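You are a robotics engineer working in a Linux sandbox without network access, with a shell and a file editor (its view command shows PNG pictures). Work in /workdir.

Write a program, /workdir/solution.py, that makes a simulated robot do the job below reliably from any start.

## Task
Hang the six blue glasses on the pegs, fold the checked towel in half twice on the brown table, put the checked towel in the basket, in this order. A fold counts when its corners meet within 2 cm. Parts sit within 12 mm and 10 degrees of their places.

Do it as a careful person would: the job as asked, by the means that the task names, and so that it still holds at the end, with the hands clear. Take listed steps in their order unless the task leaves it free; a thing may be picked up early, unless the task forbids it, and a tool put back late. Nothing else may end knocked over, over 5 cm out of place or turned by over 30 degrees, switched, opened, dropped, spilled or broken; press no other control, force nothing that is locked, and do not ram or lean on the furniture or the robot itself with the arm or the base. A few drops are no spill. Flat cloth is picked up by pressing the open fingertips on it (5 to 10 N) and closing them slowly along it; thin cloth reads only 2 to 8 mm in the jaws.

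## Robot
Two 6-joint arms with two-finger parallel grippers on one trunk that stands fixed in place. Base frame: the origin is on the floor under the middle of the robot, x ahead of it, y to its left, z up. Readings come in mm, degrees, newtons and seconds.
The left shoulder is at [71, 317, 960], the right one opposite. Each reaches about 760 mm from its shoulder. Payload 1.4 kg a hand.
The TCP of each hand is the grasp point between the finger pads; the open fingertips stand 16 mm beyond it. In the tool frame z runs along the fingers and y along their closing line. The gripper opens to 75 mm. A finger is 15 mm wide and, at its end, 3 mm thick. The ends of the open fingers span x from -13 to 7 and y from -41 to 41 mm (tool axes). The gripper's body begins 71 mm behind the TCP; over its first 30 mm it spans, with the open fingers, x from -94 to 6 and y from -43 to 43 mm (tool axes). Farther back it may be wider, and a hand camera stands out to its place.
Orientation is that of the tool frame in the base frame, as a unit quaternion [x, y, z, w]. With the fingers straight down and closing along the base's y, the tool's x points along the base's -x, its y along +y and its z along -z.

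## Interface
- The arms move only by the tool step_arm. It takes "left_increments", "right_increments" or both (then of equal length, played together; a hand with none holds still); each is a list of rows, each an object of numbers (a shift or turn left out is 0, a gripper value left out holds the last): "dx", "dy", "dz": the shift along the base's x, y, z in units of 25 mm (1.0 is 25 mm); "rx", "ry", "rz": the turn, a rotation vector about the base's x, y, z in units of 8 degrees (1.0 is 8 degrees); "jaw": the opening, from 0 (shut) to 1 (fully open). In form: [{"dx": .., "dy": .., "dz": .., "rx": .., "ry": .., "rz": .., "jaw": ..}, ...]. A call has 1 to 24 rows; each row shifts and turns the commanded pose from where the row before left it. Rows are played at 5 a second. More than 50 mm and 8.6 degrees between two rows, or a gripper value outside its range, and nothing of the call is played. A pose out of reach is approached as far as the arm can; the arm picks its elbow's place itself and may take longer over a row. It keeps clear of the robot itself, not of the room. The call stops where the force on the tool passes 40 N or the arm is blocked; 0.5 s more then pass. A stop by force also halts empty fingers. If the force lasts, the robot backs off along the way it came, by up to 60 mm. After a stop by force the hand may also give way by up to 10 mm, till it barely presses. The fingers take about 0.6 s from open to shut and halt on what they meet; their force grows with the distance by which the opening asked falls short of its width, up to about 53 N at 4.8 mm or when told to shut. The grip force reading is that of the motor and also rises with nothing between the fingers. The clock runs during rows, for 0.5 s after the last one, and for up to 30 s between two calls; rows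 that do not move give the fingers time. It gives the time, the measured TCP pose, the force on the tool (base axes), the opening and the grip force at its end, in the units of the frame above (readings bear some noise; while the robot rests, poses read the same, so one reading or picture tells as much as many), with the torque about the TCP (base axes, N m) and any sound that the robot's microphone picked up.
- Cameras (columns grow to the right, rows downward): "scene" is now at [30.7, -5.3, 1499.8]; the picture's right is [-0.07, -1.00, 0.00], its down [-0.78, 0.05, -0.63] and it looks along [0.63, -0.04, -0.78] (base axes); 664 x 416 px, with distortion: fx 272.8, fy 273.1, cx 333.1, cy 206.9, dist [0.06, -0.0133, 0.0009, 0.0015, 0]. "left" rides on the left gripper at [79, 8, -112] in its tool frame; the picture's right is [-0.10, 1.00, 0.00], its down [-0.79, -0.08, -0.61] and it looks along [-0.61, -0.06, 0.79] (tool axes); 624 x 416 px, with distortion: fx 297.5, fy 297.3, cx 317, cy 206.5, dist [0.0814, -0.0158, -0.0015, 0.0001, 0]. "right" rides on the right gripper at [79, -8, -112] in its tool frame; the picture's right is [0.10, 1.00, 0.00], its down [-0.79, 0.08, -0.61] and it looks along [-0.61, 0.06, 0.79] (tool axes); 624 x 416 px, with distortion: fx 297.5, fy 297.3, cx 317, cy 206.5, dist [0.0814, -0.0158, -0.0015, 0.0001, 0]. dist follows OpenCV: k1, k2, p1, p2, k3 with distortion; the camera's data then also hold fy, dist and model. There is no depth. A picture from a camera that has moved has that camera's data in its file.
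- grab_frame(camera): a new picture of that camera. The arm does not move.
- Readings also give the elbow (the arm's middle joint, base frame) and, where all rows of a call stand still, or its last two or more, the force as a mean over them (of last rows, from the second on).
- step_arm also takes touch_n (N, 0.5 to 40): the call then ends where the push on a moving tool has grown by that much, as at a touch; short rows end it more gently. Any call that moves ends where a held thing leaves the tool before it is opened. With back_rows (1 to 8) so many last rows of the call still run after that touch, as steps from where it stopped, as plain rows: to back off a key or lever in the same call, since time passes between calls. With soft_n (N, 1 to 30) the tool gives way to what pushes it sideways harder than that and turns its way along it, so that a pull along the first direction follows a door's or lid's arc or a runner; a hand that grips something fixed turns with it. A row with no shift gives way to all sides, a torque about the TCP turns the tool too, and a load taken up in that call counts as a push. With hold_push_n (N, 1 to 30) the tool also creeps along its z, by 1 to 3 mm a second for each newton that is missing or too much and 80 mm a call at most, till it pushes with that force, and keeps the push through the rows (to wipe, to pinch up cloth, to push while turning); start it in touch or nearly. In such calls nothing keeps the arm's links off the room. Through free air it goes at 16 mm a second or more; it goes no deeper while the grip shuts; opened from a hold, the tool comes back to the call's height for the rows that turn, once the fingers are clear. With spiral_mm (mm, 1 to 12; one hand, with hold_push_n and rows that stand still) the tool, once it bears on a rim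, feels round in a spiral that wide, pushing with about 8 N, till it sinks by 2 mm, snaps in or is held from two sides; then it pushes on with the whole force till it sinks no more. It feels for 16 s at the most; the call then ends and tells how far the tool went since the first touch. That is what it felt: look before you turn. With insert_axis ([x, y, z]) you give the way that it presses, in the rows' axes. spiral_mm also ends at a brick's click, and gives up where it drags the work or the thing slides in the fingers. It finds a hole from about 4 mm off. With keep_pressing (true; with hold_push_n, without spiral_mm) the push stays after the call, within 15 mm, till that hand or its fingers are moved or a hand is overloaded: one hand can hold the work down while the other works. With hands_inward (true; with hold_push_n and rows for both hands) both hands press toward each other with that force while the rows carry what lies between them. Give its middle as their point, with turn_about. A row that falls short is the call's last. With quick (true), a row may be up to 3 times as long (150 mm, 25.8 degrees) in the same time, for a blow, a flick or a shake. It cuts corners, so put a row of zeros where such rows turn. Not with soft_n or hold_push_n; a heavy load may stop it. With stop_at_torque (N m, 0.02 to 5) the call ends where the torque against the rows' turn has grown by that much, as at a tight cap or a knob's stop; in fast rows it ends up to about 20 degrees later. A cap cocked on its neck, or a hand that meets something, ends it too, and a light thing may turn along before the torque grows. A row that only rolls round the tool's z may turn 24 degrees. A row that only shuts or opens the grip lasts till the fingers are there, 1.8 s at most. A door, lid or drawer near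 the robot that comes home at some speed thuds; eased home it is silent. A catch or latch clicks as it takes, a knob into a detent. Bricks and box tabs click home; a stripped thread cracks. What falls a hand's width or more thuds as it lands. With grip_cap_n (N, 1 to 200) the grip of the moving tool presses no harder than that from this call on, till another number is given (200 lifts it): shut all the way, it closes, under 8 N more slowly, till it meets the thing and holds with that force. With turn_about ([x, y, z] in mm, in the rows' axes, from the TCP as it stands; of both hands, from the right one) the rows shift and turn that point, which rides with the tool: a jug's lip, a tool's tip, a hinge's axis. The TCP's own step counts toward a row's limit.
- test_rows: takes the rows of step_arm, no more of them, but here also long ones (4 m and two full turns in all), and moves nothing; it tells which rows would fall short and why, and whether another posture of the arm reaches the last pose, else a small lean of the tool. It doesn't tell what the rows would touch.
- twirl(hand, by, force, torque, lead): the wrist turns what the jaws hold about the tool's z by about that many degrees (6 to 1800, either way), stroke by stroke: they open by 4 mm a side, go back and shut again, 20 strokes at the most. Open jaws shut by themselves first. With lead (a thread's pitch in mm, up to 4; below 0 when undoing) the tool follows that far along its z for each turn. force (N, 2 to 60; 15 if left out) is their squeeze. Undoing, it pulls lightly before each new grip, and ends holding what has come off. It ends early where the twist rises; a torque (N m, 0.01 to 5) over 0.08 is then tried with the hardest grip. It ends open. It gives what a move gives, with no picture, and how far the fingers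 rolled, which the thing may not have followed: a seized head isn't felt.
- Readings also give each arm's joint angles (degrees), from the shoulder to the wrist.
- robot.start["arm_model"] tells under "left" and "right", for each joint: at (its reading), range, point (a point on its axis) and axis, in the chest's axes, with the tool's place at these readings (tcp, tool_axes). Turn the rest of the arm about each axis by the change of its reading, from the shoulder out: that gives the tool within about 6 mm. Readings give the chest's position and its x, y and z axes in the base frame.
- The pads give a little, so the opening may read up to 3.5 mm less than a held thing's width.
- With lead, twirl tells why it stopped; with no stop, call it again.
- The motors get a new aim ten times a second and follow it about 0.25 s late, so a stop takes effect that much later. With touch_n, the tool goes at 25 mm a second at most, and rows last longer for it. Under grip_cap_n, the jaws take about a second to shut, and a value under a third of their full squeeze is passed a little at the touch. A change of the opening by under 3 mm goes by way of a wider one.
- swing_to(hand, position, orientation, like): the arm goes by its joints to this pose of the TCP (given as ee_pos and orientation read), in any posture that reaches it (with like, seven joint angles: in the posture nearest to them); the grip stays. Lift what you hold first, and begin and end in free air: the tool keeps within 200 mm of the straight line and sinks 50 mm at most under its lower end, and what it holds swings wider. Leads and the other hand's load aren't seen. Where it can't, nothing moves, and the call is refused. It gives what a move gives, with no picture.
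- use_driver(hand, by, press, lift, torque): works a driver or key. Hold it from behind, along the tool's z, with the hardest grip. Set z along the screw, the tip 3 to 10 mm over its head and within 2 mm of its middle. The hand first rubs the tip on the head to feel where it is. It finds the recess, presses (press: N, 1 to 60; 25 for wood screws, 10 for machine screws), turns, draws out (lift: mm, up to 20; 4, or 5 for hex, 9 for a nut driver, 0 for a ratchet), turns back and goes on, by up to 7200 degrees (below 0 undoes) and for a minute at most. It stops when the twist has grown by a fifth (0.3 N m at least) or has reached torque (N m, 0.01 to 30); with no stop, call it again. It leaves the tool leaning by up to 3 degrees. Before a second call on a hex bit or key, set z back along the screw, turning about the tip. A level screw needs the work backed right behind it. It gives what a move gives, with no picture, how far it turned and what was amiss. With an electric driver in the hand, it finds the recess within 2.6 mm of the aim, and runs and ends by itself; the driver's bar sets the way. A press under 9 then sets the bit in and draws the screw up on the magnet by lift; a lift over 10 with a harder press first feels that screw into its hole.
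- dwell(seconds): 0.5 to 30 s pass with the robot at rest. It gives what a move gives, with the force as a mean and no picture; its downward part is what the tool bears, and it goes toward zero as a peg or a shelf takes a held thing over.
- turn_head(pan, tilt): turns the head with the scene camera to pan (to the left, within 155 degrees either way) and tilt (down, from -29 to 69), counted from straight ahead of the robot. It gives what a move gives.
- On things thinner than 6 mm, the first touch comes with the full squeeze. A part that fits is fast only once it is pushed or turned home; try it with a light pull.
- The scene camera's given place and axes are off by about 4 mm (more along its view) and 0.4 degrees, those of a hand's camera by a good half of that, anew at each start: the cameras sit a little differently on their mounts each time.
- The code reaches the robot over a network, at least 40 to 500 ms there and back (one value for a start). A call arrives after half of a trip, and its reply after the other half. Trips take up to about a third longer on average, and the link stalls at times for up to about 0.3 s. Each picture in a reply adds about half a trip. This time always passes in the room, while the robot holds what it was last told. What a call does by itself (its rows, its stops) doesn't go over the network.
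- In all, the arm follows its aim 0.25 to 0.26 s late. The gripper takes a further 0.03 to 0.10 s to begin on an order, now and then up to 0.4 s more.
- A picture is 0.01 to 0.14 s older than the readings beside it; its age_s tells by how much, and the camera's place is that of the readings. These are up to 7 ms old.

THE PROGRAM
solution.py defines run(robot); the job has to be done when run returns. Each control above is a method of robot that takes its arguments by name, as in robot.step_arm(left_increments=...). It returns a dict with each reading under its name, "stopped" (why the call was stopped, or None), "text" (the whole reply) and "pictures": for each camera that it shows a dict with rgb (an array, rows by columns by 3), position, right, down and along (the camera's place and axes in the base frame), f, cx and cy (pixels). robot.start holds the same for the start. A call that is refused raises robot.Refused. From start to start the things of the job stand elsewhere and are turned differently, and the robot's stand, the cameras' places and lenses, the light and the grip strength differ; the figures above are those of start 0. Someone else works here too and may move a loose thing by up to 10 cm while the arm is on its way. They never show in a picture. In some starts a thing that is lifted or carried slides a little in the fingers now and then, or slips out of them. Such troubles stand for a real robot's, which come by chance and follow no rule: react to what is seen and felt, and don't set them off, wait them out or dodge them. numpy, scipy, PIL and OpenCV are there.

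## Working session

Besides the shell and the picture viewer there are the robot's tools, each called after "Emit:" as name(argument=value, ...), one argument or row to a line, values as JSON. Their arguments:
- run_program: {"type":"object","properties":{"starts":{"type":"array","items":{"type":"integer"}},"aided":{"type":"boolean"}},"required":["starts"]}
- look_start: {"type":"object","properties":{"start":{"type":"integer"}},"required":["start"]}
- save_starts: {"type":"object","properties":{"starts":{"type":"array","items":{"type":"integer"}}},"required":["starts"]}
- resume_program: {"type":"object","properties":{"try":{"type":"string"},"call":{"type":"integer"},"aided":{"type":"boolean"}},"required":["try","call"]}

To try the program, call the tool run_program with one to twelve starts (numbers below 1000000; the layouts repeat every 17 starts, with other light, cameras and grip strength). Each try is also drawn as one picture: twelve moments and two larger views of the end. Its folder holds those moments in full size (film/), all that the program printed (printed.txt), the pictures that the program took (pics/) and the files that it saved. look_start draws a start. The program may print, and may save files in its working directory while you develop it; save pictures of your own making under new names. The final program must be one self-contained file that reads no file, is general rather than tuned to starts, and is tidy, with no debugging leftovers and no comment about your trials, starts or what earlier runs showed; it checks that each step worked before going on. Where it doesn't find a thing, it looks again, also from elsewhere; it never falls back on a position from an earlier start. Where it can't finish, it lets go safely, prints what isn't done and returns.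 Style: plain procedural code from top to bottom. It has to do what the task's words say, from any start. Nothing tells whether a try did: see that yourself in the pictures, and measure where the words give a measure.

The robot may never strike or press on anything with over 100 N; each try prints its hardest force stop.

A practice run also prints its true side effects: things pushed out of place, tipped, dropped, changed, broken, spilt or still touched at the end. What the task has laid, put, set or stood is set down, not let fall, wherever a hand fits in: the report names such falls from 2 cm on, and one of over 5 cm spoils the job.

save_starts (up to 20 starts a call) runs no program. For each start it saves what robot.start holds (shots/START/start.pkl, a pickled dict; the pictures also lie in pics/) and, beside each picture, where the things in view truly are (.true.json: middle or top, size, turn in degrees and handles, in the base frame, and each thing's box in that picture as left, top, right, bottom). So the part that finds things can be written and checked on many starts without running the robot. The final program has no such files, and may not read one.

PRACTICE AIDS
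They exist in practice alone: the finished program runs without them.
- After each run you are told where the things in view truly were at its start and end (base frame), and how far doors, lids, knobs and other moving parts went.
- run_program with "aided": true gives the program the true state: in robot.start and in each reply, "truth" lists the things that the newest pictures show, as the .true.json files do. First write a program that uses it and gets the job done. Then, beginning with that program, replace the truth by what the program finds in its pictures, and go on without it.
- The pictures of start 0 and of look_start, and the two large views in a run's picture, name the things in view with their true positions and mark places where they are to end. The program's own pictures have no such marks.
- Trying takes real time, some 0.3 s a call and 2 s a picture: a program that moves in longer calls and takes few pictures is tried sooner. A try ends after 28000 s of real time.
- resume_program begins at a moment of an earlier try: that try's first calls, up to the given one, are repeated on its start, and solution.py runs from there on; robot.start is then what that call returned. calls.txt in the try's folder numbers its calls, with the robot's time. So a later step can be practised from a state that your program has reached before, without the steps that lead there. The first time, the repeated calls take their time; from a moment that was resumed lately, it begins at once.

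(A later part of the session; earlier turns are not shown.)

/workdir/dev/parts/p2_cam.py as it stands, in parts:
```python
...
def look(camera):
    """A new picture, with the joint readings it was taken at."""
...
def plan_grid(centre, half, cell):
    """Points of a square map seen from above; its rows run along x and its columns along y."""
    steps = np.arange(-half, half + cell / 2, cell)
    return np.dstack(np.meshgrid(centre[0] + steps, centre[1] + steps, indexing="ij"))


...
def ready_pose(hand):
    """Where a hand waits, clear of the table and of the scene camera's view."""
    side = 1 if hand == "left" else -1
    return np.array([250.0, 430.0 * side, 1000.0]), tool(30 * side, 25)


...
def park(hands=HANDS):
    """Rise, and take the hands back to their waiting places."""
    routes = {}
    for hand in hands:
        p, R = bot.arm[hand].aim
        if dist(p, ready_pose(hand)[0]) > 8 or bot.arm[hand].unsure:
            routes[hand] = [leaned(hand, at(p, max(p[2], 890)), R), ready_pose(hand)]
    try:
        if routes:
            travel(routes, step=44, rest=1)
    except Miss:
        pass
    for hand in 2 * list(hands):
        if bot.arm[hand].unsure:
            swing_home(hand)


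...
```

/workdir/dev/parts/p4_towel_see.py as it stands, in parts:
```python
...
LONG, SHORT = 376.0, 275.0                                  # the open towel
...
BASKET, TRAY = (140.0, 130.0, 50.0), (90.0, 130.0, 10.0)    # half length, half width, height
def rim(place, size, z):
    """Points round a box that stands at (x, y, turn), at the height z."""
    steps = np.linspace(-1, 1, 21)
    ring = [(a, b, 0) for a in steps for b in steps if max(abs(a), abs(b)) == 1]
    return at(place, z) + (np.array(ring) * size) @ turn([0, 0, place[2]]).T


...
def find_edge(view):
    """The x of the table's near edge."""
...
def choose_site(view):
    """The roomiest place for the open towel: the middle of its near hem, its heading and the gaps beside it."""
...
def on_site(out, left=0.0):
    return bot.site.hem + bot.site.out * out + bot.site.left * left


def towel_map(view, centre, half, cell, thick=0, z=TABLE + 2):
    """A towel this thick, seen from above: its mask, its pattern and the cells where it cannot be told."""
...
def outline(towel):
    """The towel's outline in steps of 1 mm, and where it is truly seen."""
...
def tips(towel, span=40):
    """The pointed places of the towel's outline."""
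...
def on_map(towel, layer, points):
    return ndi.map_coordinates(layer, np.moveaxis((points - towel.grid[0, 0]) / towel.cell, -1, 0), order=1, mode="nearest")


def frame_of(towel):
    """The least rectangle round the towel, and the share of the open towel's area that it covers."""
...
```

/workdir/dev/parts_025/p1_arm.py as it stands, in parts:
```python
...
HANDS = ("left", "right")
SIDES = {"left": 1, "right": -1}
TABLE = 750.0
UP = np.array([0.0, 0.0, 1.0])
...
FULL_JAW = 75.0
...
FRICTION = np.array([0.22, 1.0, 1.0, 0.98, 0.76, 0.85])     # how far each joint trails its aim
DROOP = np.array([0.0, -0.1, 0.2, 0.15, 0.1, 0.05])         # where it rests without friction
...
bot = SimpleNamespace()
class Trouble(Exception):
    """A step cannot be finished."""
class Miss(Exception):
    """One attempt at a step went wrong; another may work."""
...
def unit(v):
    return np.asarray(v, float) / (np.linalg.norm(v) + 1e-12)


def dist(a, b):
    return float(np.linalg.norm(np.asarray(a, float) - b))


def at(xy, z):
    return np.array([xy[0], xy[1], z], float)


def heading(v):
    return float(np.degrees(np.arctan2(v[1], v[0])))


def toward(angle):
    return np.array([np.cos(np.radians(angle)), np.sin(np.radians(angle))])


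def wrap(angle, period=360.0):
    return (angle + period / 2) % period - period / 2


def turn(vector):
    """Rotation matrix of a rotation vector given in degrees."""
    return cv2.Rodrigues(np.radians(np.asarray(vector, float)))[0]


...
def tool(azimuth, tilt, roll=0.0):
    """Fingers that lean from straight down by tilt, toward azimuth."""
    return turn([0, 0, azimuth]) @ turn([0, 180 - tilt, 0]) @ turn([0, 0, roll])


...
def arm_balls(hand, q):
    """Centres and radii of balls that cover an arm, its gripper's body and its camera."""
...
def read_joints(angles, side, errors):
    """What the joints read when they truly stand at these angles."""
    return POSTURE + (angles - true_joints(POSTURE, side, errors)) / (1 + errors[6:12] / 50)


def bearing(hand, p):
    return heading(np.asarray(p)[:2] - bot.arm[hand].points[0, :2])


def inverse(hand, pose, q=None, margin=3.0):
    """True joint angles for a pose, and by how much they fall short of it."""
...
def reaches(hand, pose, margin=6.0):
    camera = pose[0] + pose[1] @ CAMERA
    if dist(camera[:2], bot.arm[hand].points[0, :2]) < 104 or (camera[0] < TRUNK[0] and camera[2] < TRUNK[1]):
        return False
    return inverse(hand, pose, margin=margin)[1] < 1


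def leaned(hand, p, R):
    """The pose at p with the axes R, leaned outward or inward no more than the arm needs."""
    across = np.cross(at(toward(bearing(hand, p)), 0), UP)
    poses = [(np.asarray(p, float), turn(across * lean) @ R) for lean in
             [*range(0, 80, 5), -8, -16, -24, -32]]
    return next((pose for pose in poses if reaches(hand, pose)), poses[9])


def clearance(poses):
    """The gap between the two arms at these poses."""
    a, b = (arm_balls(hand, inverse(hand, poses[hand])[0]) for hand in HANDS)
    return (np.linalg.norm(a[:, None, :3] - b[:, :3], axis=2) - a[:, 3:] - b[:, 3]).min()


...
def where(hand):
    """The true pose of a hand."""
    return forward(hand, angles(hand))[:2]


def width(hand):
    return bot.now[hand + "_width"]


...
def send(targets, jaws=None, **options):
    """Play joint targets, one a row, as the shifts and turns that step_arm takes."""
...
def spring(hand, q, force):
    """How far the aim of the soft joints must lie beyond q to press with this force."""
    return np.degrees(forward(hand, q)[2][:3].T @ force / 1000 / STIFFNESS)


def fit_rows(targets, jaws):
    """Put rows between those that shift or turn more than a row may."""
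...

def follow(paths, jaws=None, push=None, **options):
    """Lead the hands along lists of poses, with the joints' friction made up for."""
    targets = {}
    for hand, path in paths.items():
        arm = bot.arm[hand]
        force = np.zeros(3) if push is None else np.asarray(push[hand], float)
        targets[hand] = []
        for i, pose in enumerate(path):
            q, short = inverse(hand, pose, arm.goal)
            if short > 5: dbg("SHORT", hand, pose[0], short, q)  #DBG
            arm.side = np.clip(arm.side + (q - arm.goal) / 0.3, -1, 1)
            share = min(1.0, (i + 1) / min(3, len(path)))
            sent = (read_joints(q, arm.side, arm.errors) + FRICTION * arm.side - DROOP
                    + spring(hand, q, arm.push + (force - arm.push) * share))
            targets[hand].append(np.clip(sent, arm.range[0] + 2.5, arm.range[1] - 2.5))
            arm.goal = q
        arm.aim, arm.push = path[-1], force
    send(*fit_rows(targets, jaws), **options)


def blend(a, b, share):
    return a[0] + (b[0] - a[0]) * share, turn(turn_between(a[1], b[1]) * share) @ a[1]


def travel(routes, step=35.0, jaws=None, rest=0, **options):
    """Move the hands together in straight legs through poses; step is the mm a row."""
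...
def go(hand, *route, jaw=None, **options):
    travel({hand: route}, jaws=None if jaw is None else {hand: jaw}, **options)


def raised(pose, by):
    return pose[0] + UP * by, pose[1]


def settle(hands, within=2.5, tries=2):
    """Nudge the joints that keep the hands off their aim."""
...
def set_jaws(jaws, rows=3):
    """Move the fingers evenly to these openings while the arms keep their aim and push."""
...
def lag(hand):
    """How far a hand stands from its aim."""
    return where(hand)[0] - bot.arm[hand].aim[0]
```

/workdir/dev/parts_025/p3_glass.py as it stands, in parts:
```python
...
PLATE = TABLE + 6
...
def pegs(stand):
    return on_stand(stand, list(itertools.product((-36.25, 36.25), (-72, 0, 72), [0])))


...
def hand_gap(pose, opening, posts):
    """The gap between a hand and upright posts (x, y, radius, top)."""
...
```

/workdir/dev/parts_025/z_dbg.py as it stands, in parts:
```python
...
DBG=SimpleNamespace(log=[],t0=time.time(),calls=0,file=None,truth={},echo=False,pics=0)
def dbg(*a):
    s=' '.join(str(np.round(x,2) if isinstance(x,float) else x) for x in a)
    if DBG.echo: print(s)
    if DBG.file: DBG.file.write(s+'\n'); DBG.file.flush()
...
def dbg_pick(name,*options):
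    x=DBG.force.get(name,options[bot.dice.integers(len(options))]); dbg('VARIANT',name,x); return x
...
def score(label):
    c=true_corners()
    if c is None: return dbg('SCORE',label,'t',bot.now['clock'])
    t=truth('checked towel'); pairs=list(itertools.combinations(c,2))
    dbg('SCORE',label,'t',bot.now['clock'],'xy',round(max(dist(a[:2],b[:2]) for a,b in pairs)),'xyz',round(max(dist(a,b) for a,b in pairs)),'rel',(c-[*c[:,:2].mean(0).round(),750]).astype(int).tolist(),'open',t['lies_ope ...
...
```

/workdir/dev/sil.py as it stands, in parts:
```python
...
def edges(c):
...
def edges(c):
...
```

```bash
cd /workdir/dev; cat t_dry.py; python3 - <<'E'
import re
p='parts/p1_arm.py'; s=open(p).read()
s=s.replace('''SIDES = {"left": 1, "right": -1}
''','''OTHER = {"left": "right", "right": "left"}
SIDES = {"left": 1, "right": -1}
''')
s=s.replace('''def clearance(poses):
    """The gap between the two arms at these poses."""
    a, b = (arm_balls(hand, inverse(hand, poses[hand])[0]) for hand in HANDS)
    return (np.linalg.norm(a[:, None, :3] - b[:, :3], axis=2) - a[:, 3:] - b[:, 3]).min()
''','''def arms_gap(goals):
    """The gap between the two arms at these joint angles; an arm without any stays where it is."""
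    a, b = (arm_balls(hand, goals.get(hand, bot.arm[hand].goal)) for hand in HANDS)
    return (np.linalg.norm(a[:, None, :3] - b[:, :3], axis=2) - a[:, 3:] - b[:, 3]).min()


def clearance(poses):
    return arms_gap({hand: inverse(hand, pose)[0] for hand, pose in poses.items()})
''')
a=s.index('def follow('); b=s.index('def blend(')
s=s[:a]+'''def follow(paths, jaws=None, push=None, **options):
    """Lead the hands along lists of poses, with the joints' friction made up for."""
    goals = {hand: list(itertools.accumulate(path, lambda q, pose: inverse(hand, pose, q)[0], initial=bot.arm[hand].goal))
             for hand, path in paths.items()}
    gaps = [arms_gap(dict(zip(goals, row))) for row in zip(*goals.values())]
    dbg_follow(paths, goals, gaps)  #DBG
    if min(gaps) < min(4, gaps[0] - 3):
        raise Miss("the arms would touch each other")
    targets = {}
    for hand, path in paths.items():
        arm = bot.arm[hand]
        force = np.zeros(3) if push is None else np.asarray(push[hand], float)
        targets[hand] = []
        for row, q in enumerate(goals[hand][1:], 1):
            arm.side = np.clip(arm.side + (q - arm.goal) / 0.3, -1, 1)
            share = min(1.0, row / min(3, len(path)))
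            sent = (read_joints(q, arm.side, arm.errors) + FRICTION * arm.side - DROOP
                    + spring(hand, q, arm.push + (force - arm.push) * share))
            targets[hand].append(np.clip(sent, arm.range[0] + 2.5, arm.range[1] - 2.5))
            arm.goal = q
        arm.aim, arm.push = path[-1], force
    send(*fit_rows(targets, jaws), **options)


'''+s[b:]
open(p,'w').write(s)
p='parts/p2_cam.py'; s=open(p).read()
s=s.replace('''    except Miss:
        pass
    for hand in 2 * list(hands):''','''    except Miss:
        for hand in routes:
            bot.arm[hand].unsure = True
    for hand in 2 * list(hands):''')
s=s.replace('''    side = 1 if hand == "left" else -1
    return np.array([250.0, 430.0 * side, 1000.0]), tool(30 * side, 25)''','''    return np.array([250.0, 430.0 * SIDES[hand], 1000.0]), tool(30 * SIDES[hand], 25)''')
open(p,'w').write(s)
E
cat > parts/p5_towel_hold.py <<'E'


# ---------------------------------------------------------------- taking hold of the towel

PRESS, RUB = 7.0, 4.5                           # newtons on the fingertips while they pinch, and while they slide cloth
THICK = (0, 7, 15)                              # of the towel, folded so many times
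OPENING = 44.0                                  # of the fingers before a pinch
FINGER_MIDDLE = np.array([-6.0, 0.0, 0.0])      # middle of the fingers' ends, from the fingertips


def scene_map(view):
    return towel_map(view, on_site(150, -70), 450, 1.5, THICK[bot.folds])


def see_towel():
    """The towel in a new picture of the scene camera, with the hands out of the way."""
    park()
    view = look("scene")
    choose_site(view)
    score(f"state{bot.folds}")  #DBG
    return scene_map(view)


def in_box(points, place, size, slack=0.0):
    """Whether all points lie within the box that stands at (x, y, turn)."""
    inside = (points - place[:2]) @ np.c_[toward(place[2]), toward(place[2] + 90)]
    return bool((np.abs(inside) < np.add(size[:2], slack)).all())


def finger_room(pose, opening):
    """The gap between a hand and the hung glasses, the rims of basket and tray, and the table."""
    posts = [(*foot[:2], 28, PLATE + 95) for foot in pegs(bot.stands[-1])]
    posts += [(x, y, 3, z) for place, size in ((bot.basket, BASKET), (bot.tray, TRAY))
              for x, y, z in rim(place, size, TABLE + size[2])]
    return hand_gap(pose, opening, posts)


def finger_pose(point, z, R):
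    return at(point, z) - R @ FINGER_MIDDLE * (1, 1, 0), R


def carried(hand, point, height, R):
    return leaned(hand, *finger_pose(point, TABLE + height, R))


def backed(pose):
    return pose[0] - 90 * pose[1][:, 2], pose[1]


def can_pinch(hand, point, R, opening):
    pose = finger_pose(point, TABLE, R)
    return (not in_box(point, bot.tray, TRAY) and reaches(hand, pose) and reaches(hand, backed(pose))
            and finger_room(pose, opening) > 0)


def pinch_ways(hand, point, closing, opening=OPENING, askew=90):
    """Ways to pinch at point, as (cost, axes); the jaws should close along the given line."""
    ways = []
    for angle in range(0, 360, 15):
        azimuth = heading(closing) - 90 + angle
        yaw = wrap(azimuth - bearing(hand, point))
        if abs(yaw) > 112 or abs(wrap(angle, 180)) > askew:
            continue
        for tilts in ((0, 5, 10, 15, -8, -15), (22, 30), (38, 45, 50)):
            tilt = next((tilt for tilt in tilts if can_pinch(hand, point, tool(azimuth, tilt), opening)), None)
            if tilt is not None:
                cost = (wrap(angle, 180) / 50) ** 2 + (tilt / 45) ** 2 + (yaw / 130) ** 2
                ways.append((cost, tool(azimuth, tilt)))
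    return sorted(ways, key=lambda way: way[0])


def clear_poses(points, ways):
    """Poses of the hands at their points that keep the arms clear of each other, cheapest first."""
    for chosen in sorted(itertools.product(*ways.values()), key=lambda chosen: sum(way[0] for way in chosen))[:150]:
        poses = {hand: finger_pose(points[hand], TABLE, R) for hand, (_, R) in zip(ways, chosen)}
        if clearance(poses) > 24 and clearance({hand: backed(pose) for hand, pose in poses.items()}) > 20:
            yield poses


def poses_at(points, closings, opening, askew):
    """The best poses of the hands at their points, with the jaws closing about along the given lines."""
    for limit in (0, 15, askew):
        ways = {hand: pinch_ways(hand, point, closings[hand], opening, limit) for hand, point in points.items()}
        for poses in clear_poses(points, ways):
            return poses
    raise Miss("there is no room for the hands")


def move_through(*stages, **options):
    travel({hand: [stage[hand] for stage in stages] for hand in stages[0]}, **options)


def lifted(poses, by):
    return {hand: raised(pose, by) for hand, pose in poses.items()}


def aims(hands):
    return {hand: bot.arm[hand].aim for hand in hands}


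def come_over(poses, opening, rest=0):
    routes = {}
    for hand, pose in poses.items():
        p, R = backed(pose)
        routes[hand] = [leaned(hand, at(p, 890), R) if bot.arm[hand].aim[0][2] > 935 else (p, R), (p, R)]
    travel(routes, step=44, jaws={hand: opening for hand in poses}, rest=rest)


def slide(shifts, press, opening=None, rows=8):
    """Shift the hands along the table; the fingers may open or close meanwhile."""
    shares = np.r_[np.arange(1, rows + 1) / rows, 1]
    paths = {hand: [(p + at(shifts[hand], 0) * share, R @ turn([0, 0, 0.1 * (row % 2)])) for row, share in enumerate(shares)]
             for hand, (p, R) in aims(shifts).items()}
    jaws = {hand: np.clip(width(hand) + (opening - width(hand)) * shares, 0, FULL_JAW)
            for hand in shifts if opening is not None}
    follow(paths, push={hand: -UP * press for hand in shifts}, jaws=jaws)


def drag(shifts, press):
    """Slide the fingertips by these shifts. Friction holds the soft arms back, so their aim leads for the while."""
    lags = {hand: lag(hand)[:2] for hand in shifts}
    goals = {hand: where(hand)[0][:2] + shift for hand, shift in shifts.items()}
    for lead in (8, 0, 0):
        to_go = {hand: goal - where(hand)[0][:2] for hand, goal in goals.items()}
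        to_go = {hand: way + unit(way) * lead for hand, way in to_go.items() if way @ unit(shifts[hand]) > 2.5}
        if to_go:
            slide(to_go, press, rows=2 + int(max(map(np.linalg.norm, to_go.values())) / 6))
    dbg("DRAG", shifts, "left", {hand: goal - where(hand)[0][:2] for hand, goal in goals.items()}, "lead", {hand: lags[hand] - lag(hand)[:2] for hand in goals})  #DBG
    slide({hand: 0.8 * (lag(hand)[:2] - lags[hand]) for hand in shifts}, press, rows=2)


def bear_down(poses, press):
    move_through(lifted(poses, 45), lifted(poses, 16), step=20, rest=2)
    settle(poses, within=3.5, tries=1)
    if any(lag(hand)[2] > 9 for hand in poses):
        raise Miss("the fingers met something above the table")
    move_through(poses, step=6)
    follow({hand: [pose] * 3 for hand, pose in poses.items()}, push={hand: -UP * press for hand in poses})


def rub(points, *strokes):
    """Put the shut fingertips down on the cloth, and slide them by one stroke after the other."""
    poses = poses_at(points, strokes[0], 0, 90)
    come_over(poses, 0)
    bear_down(poses, RUB)
    for shifts in strokes:
        drag(shifts, RUB)
    move_through(lifted(aims(poses), 36), step=18)


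def pinch(poses, shifts=None, press=PRESS):
    """Press the open fingertips on the cloth, close them slowly and lift it a little."""
    bear_down(poses, press)
    slide(shifts or {hand: np.zeros(2) for hand in poses}, press, opening=0)
    follow({hand: [raised(pose, by) for by in (0, 0, 3, 8, 16, 24, 24)] for hand, pose in aims(poses).items()})
    dbg("PINCH", {hand: width(hand) for hand in poses})  #DBG
    check_hold(poses)


def holds(hand):
    return 0.5 < width(hand) < 25


def check_hold(hands):
    if not all(map(holds, hands)):
        raise Miss("the towel is not in the fingers")


def withdraw(hands):
    """Take the open fingers up off the cloth."""
    move_through(lifted(aims(hands), 36), {hand: leaned(hand, *raised(pose, 90)) for hand, pose in aims(hands).items()},
                 step=18)


def let_go(hands, opening=OPENING):
    set_jaws({hand: opening for hand in hands}, rows=4)
    withdraw(hands)


def abreast(out, height, span, axes):
    """Poses of the hands side by side, span apart, over the site; no nearer than the arms can fold."""
    for more in (0, 20, 40, 60, 80):
        poses = {hand: carried(hand, on_site(out + more, SIDES[hand] * span / 2), height, R) for hand, R in axes.items()}
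        if out + more > 40 or (clearance(poses) > 14 and all(reaches(hand, pose) for hand, pose in poses.items())):
            break
    return poses


def make_room():
    """Where the towel would not fit between tray and basket, ease the empty tray aside by a finger's width or two."""
    view = look("scene")
    bot.edge = find_edge(view)
    choose_site(view)
    by, aside = min(50 - sum(bot.site.gaps), 28), toward(wrap(bot.tray[2], 180) + 90)
    start = bot.tray[:2] - aside * (TRAY[1] + 28)
    ways = pinch_ways("left", start, toward(bot.tray[2]), 70, 0)
    if by > 12 and ways:
        pose = finger_pose(start, TABLE + 3, ways[0][1])
        dbg("PUSH TRAY", by, heading(pose[1][:, 1]) - 90)  #DBG
        come_over({"left": pose}, 70)
        go("left", raised(pose, 20), step=20, rest=1)
        go("left", pose, step=6, rest=1)
        drag({"left": aside * (by + 18)}, 0)
        go("left", pose, raised(pose, 40), step=15)


# ---------------------------------------------------------------- spreading the towel

RUN_UP = 75.0                   # how far a towel is dragged while it is laid out, which rolls out tucked hems
HANG, HANG_OUT = 385.0, 50.0    # how high and how far out on the site the towel hangs freely
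HEM_DEPTH = 17.0                # how far inside a hem the fingers pinch


def place_near(towel, point, across, aside):
    """Where to pinch near a point of the outline; the fingers close across the edge, or along a narrow tip."""
    place = SimpleNamespace(depth=7, on_hem=True, edge=point, inward=across, pointed=True)
    for tip in tips(towel):
        if dist(tip.at, point) < 14 and abs(tip.angle - 90) < 20 and tip.blunt < 10:
            inward, hem = sorted(tip.edges, key=lambda edge: -edge @ across)
            if inward @ across > 0.8 and hem @ aside < 0:
                place.at, place.inward = tip.at + (31 + bot.set_back) * inward + HEM_DEPTH * hem, inward
                return place
    near = towel.mask & (np.linalg.norm(towel.grid - point, axis=2) < 55)
    inward = unit(towel.grid[near].mean(0) - point)
    angle = 360 * near.sum() * towel.cell ** 2 / (np.pi * 55 ** 2)
    place.at, place.pointed = point + inward * np.interp(angle, (90, 150), (35, 27)) + across * bot.set_back, angle < 105
    place.inward = across if angle > 70 and inward @ across > 0.5 else inward
    return place


def edge_pairs(towel):
    """The ends of the towel's straightest edges. The edge that trailed when it was laid is a hem, and comes first."""
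    frame, line = frame_of(towel), outline(towel)[0]
    lengthwise = abs(frame.along @ bot.site.out) > 0.85 and frame.long > 315 and frame.filled > 0.83
    angles = np.arange(-180, 180, 3)
    depths = toward(bot.site.yaw + angles).T @ line.T
    merits = np.exp((depths.min(1)[:, None] - depths) / 25).sum(1)
    merits *= np.maximum(1 - ((np.abs(angles) - 90 * lengthwise) / 100) ** 2, 0.1)
    best = np.flatnonzero(merits == ndi.maximum_filter1d(merits, 17, mode="wrap"))
    for angle in angles[best[np.argsort(-merits[best])]]:
        across, along = toward(bot.site.yaw + angle), toward(bot.site.yaw + angle + 90)
        a, b = (line[(line @ (side * along - across)).argmax()] for side in (1, -1))
        if dist(a, b) > 185:
            yield [place_near(towel, a, across, along), place_near(towel, b, across, -along)]


def outer_places(towel):
    """The tips and the outermost places of the outline."""
    line = outline(towel)[0]
    found = [(tip.at, tip.inward, tip.angle < 100) for tip in tips(towel)]
    for angle in heading(frame_of(towel).along) + np.array([0, 180, 45, 135, 225, 315, 90, 270]):
        point = line[(line @ toward(angle)).argmax()]
        if all(dist(point, other[0]) > 25 for other in found):
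            found.append((point, -toward(angle), False))
    return [SimpleNamespace(at=point + inward * (38 if pointed else 18), inward=inward, on_hem=False, edge=point,
                            pointed=pointed, depth=4 if pointed else -2) for point, inward, pointed in found]


def outer_pairs(towel):
    pairs = [pair for pair in itertools.combinations(outer_places(towel), 2) if dist(pair[0].at, pair[1].at) > 120]
    return sorted(pairs, key=lambda pair: -dist(pair[0].edge, pair[1].edge))[:5]


def pinch_shifts(places, poses):
    """How the hands shift while they pinch a hem, so that the part of it between them stays put."""
    shifts = {}
    for hand, place in places.items():
        closing, toward_other = unit(poses[hand][1][:2, 1]), unit(sum(p[:2] - poses[hand][0][:2] for p, _ in poses.values()))
        shifts[hand] = closing * (closing @ toward_other) * OPENING / 2 * place.on_hem
    return shifts


def feasible(poses):
    return clearance(poses) > 18 and all(reaches(hand, pose) and finger_room(pose, 0) > 6 for hand, pose in poses.items())


def can_lay(span, axes):
    return all(feasible(abreast(*place, span, axes)) for place in ((-RUN_UP, SHORT), (150, 100), (SHORT - 30, 25)))


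def plan_lift(places, poses):
    """Stages that take both hands from the table to hang side by side, and the axes they carry with; or None."""
    shifts = pinch_shifts(places, poses)
    poses = {hand: (p + at(shifts.get(hand, (0, 0)), 0), R) for hand, (p, R) in poses.items()}
    if clearance(poses) < 22:
        return None
    a, b = (poses[hand][0] for hand in HANDS)
    span = max(dist(a, b) - 8, 0 if all(place.on_hem for place in places.values()) else 185)
    swing, start, end = wrap(bot.site.yaw + 90 - heading(a - b)), (a + b) / 2, at(on_site(HANG_OUT), TABLE + HANG)
    twists = {hand: np.clip(bearing(hand, p) + wrap(heading(R[:, 1]) - 90 - bearing(hand, p)) + swing - bot.site.yaw, -90, 90)
              for hand, (p, R) in poses.items()}
    for kept, lean in itertools.product((1, 0.5, 0), (0, 14, 28)):
        axes = {hand: turn(at(bot.site.out, 0) * -SIDES[hand] * lean) @ tool(bot.site.yaw + twists[hand] * kept, 0)
                for hand in HANDS}
        if not can_lay(span, axes):
            continue
        for rises in ((0.12, 0.35, 0.6, 0.8, 1), (0.07, 0.1, 0.2, 0.5, 1)):
            stages = []
            for share, rise in zip((0, 0.25, 0.5, 0.75, 1), rises):
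                middle = start + (end - start) * (share, share, rise)
                half = at(toward(heading(a - b) + swing * share), 0) * span / 2
                stages.append({hand: leaned(hand, middle + SIDES[hand] * half, blend(poses[hand], (end, axes[hand]), share)[1])
                               for hand in HANDS})
            if all(map(feasible, stages)):
                dbg("lift: span", span, "swing", swing, "twists", np.round(list(twists.values())), "kept", kept, "lean", lean)  #DBG
                return SimpleNamespace(places=places, stages=stages, axes=axes, span=span)
    return None


def choose_pair(towel, skip):
    """The hands' poses at two places to lift the towel by, and the way up; None if no pair will do."""
    pairs = (list(edge_pairs(towel))[:4] if frame_of(towel).area > 0.3 else []) + outer_pairs(towel)
    for pair in pairs[skip:]:
        pair = sorted(pair, key=lambda place: -place.at[1])
        for places in [pair, pair[::-1]] if pair[0].at[1] - pair[1].at[1] < 90 else [pair]:
            places = dict(zip(HANDS, places))
            ways = {hand: pinch_ways(hand, place.at, place.inward)[:18] for hand, place in places.items()}
            for poses in itertools.islice(clear_poses({hand: place.at for hand, place in places.items()}, ways), 4):
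                plan = plan_lift(places, poses)
                if plan:
                    dbg("chosen", {hand: (place.at, place.pointed, place.on_hem) for hand, place in places.items()})  #DBG
                    return poses, plan
    return None


def trailing_place(towel, hand):
    """Where to pinch the corner that trails behind a hand which has laid the towel out."""
    line = outline(towel)[0]
    if not len(line):
        raise Miss("the towel is not to be seen")
    point = line[(line @ (0.6 * SIDES[hand] * bot.site.left - bot.site.out)).argmax()]
    chord = unit(bot.arm[hand].aim[0][:2] - point)
    return place_near(towel, point, SIDES[hand] * np.array([chord[1], -chord[0]]), -chord)


def choose_next(hand, place):
    """While this hand holds on and the other takes the place: the poses of both and the way up, or None."""
    (p, R), other = bot.arm[hand].aim, OTHER[hand]
    points = {hand: (p + R @ FINGER_MIDDLE)[:2], other: place.at}
    ways = {hand: [(0, R)] + [(0.2 + cost / 4, axes) for cost, axes in pinch_ways(hand, points[hand], R[:2, 1], 0)[:10]],
            other: pinch_ways(other, place.at, place.inward)[:18]}
    for poses in itertools.islice(clear_poses(points, ways), 6):
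        poses[hand] = at(poses[hand][0], p[2]), poses[hand][1]
        plan = clearance({**poses, other: backed(poses[other])}) > 20 and plan_lift({other: place}, poses)
        if plan:
            return poses, plan
    return None


def pinch_middle(towel, place, closing):
    """Where to put the fingers, near the chosen place, so that both bear on the cloth."""
    cloth = towel.mask | (towel.unknown & ((towel.grid - place.at) @ place.inward > 5))
    depth = (ndi.distance_transform_edt(cloth) - ndi.distance_transform_edt(~cloth)) * towel.cell
    middles = plan_grid(place.at, 40, 2.0).reshape(-1, 2)
    offsets = middles - place.at
    cost = np.linalg.norm(offsets, axis=1) + 0.6 * offsets @ place.inward
    for side, edge in itertools.product((-1, 1), (-5, 5)):
        fingers = middles + side * closing * (OPENING / 2 + 2) + edge * np.array([closing[1], -closing[0]])
        cost += 2 * np.maximum(place.depth - on_map(towel, depth, fingers), 0) + 2 * np.maximum(bot.edge + 14 - fingers[:, 0], 0)
    dbg("middle", place.at, middles[cost.argmin()] - place.at, "cost", cost.min())  #DBG
    if cost.min() > 90:
        raise Miss("the towel is not where it was")
    return middles[cost.argmin()]


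def take_hold(places, poses):
    """Pinch the chosen places, after a look from close by."""
    come_over({hand: poses[hand] for hand in places}, OPENING, rest=2)
    exact = {}
    for hand, place in places.items():
        p, R = poses[hand]
        towel = towel_map(look(hand), p[:2], 130, 1.0, THICK[bot.folds])
        exact[hand] = finger_pose(pinch_middle(towel, place, unit(R[:2, 1])), TABLE, R)
        dbg("TRY", hand, "askew", wrap(heading(R[:, 1]) - heading(place.inward), 180), "tilt", np.degrees(np.arccos(min(1, -R[2, 2]))))  #DBG
        if finger_room(exact[hand], OPENING) < -3:
            raise Miss("there is no room for the hand")
    pinch(exact, pinch_shifts(places, poses))
    bot.folds = bot.set_back = 0


def stretch(span, axes):
    """Part the hands till the towel between them is taut. Gives their span."""
    first, taut = span, False
    while span < 400 and not taut:
        span += 28
        move_through(abreast(HANG_OUT, HANG, span, axes), step=10, rest=2)
        check_hold(HANDS)
        gap = dist(*(pose[0] for pose in aims(HANDS).values())) - dist(where("left")[0], where("right")[0])
        dbg("stretch", span, gap)  #DBG
        taut = gap > 11
    spans = np.arange(min(span - gap - 6, LONG - 20), first, -15) if taut else []
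    return next((span for span in spans if can_lay(span, axes)), first)


def hanging_length(span, axes):
    """Let the end of the hanging towel down on the table, and see how much of it comes to lie there."""
    out, height = HANG_OUT + 175, 210
    move_through(abreast(out, height, span, axes), step=30, rest=2)
    line = outline(towel_map(look("scene"), on_site(150), 300, 2.0))[0]
    if not len(line):
        raise Miss("the towel is not to be seen")
    length = np.clip(height + out - ((line - bot.site.hem) @ bot.site.out).min(), 150, 400)
    dbg("LENGTH", length)  #DBG
    move_through(abreast(HANG_OUT, length + 40, span, axes), step=36)
    return length


def lay_out(length, span, axes):
    """Lay the hanging towel out away from the robot. What finds no room piles up at the far end."""
    far = min(length - 5, min(bot.edge + 410, 660) - bot.site.hem[0])
    move_through(abreast(-RUN_UP, length + 25, span, axes), step=30, rest=2)
    move_through(abreast(0.3 * length + 45, 0.7 * length, span, axes),
                 abreast(far - 25, max(60, 1.05 * length + 80 - 1.15 * far), span, axes),
                 abreast(far, 22, span, axes), step=22, rest=2)
    check_hold(HANDS)


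def lay_out_by_one(hand):
    """Lay the towel out from side to side, toward the hand's own side."""
    p, R = bot.arm[hand].aim
    go(hand, leaned(hand, at(p, max(p[2], 900)), R), *[
        leaned(hand, at(on_site(out, SIDES[hand] * left), TABLE + height), tool(bot.site.yaw, 0))
        for out, left, height in ((40, -40, 390), (70, -130, 350), (110, 20, 200), (120, 165, 24))], step=26, rest=1)
    let_go([hand])


def lift_by_one(towel):
    """Lift the towel by any place that a hand can get at, and lay it out."""
    for place in bot.dice.permutation(outer_places(towel)):
        for hand in HANDS if place.at[1] > 0 else HANDS[::-1]:
            for _, R in pinch_ways(hand, place.at, place.inward):
                take_hold({hand: place}, {hand: finger_pose(place.at, TABLE, R)})
                return lay_out_by_one(hand)
    raise Trouble("the towel is out of reach")


def spread(towel, skip):
    """Lift the towel and lay it out. Till it hangs by a long hem, one hand holds on and the other takes the next corner."""
    chosen = choose_pair(towel, skip)
    if not chosen:
        return lift_by_one(towel)
    pointed = {}
    for lifts in range(5):
        poses, plan = chosen
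        take_hold(plan.places, poses)
        pointed.update({hand: place.pointed for hand, place in plan.places.items()})
        move_through(*plan.stages, step=28, rest=2)
        span = stretch(plan.span, plan.axes)
        dbg_holds("HANGS", span)  #DBG
        by_corners = all(pointed.values()) and span > LONG - 50
        lay_out(SHORT - 22 if by_corners else hanging_length(span, plan.axes), span, plan.axes)
        towel = scene_map(look("scene"))
        trailing = {hand: trailing_place(towel, hand) for hand in HANDS}
        hem = dist(*(place.edge for place in trailing.values()))
        dbg("WALK", lifts, "span", span, "hem", hem, "held", pointed, {hand: (place.edge, place.pointed) for hand, place in trailing.items()})  #DBG
        if lifts == 4 or (span > LONG - 90 and -35 < hem - LONG < 20):
            break
        merits = {hand: 2 * pointed[hand] + trailing[hand].pointed + (hand in plan.places) / 2
                  - dist(trailing[hand].at, bot.arm[OTHER[hand]].points[0, :2]) / 1000 for hand in HANDS}
        chosen = next(filter(None, (choose_next(hand, trailing[hand]) for hand in sorted(HANDS, key=merits.get, reverse=True))), None)
        dbg("NEXT", merits, chosen and list(chosen[1].places))  #DBG
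        if not chosen:
            break
        let_go(chosen[1].places)
        move_through({hand: pose for hand, pose in chosen[0].items() if hand not in chosen[1].places})
    sweep = dbg_pick("final sweep", 0, 50)  #DBG
    set_jaws({hand: 30 for hand in HANDS}, rows=4)
    swept = {hand: leaned(hand, p + at(bot.site.out, 0) * sweep - UP * 10, R) for hand, (p, R) in aims(HANDS).items()}
    if sweep and all(reaches(hand, pose) and finger_room(pose, 30) > 0 for hand, pose in swept.items()):
        move_through(lifted(aims(HANDS), -10), swept, step=8)
    withdraw(HANDS)


def recover():
    """After a miss: lay down what a hand still holds, and clear the table."""
    try:
        carrying = [hand for hand in HANDS if holds(hand) and where(hand)[0][2] > TABLE + 60]
        for hand in carrying[:1]:
            set_jaws({OTHER[hand]: OPENING})
            park([OTHER[hand]])
            bot.folds = bot.set_back = 0
            lay_out_by_one(hand)
    except Miss:
        pass
    try:
        set_jaws({hand: OPENING for hand in HANDS}, rows=5)
        withdraw([hand for hand in HANDS if where(hand)[0][2] < 860] or HANDS)
    except Miss:
        pass
    park()
E
```

```text
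import build,sys
_src=build.source; build.source=lambda *a,**k:_src(sys.argv[1])
exec(open('simbot.py').read().replace('from off import *','exec(open("off.py").read())'))
dbg_call=lambda t:None
def dry(run,call,f):
    global look
    V=[v for v in load(run) if v['call']>=call]; sc=[v for v in V if v['name']=='scene'][0]
    dbg_restore(Kin({}),run,call); bot.spy=False; bot.bunched=[]
    _l=look; look=lambda c:dict(sc,name='scene'); t=time.time()
    try: f()
    except Miss as m: print('MISS',m)
    look=_l; print('cpu %.1f robot %.0f'%(time.time()-t,bot.robot.t))
exec(sys.argv[2])
```

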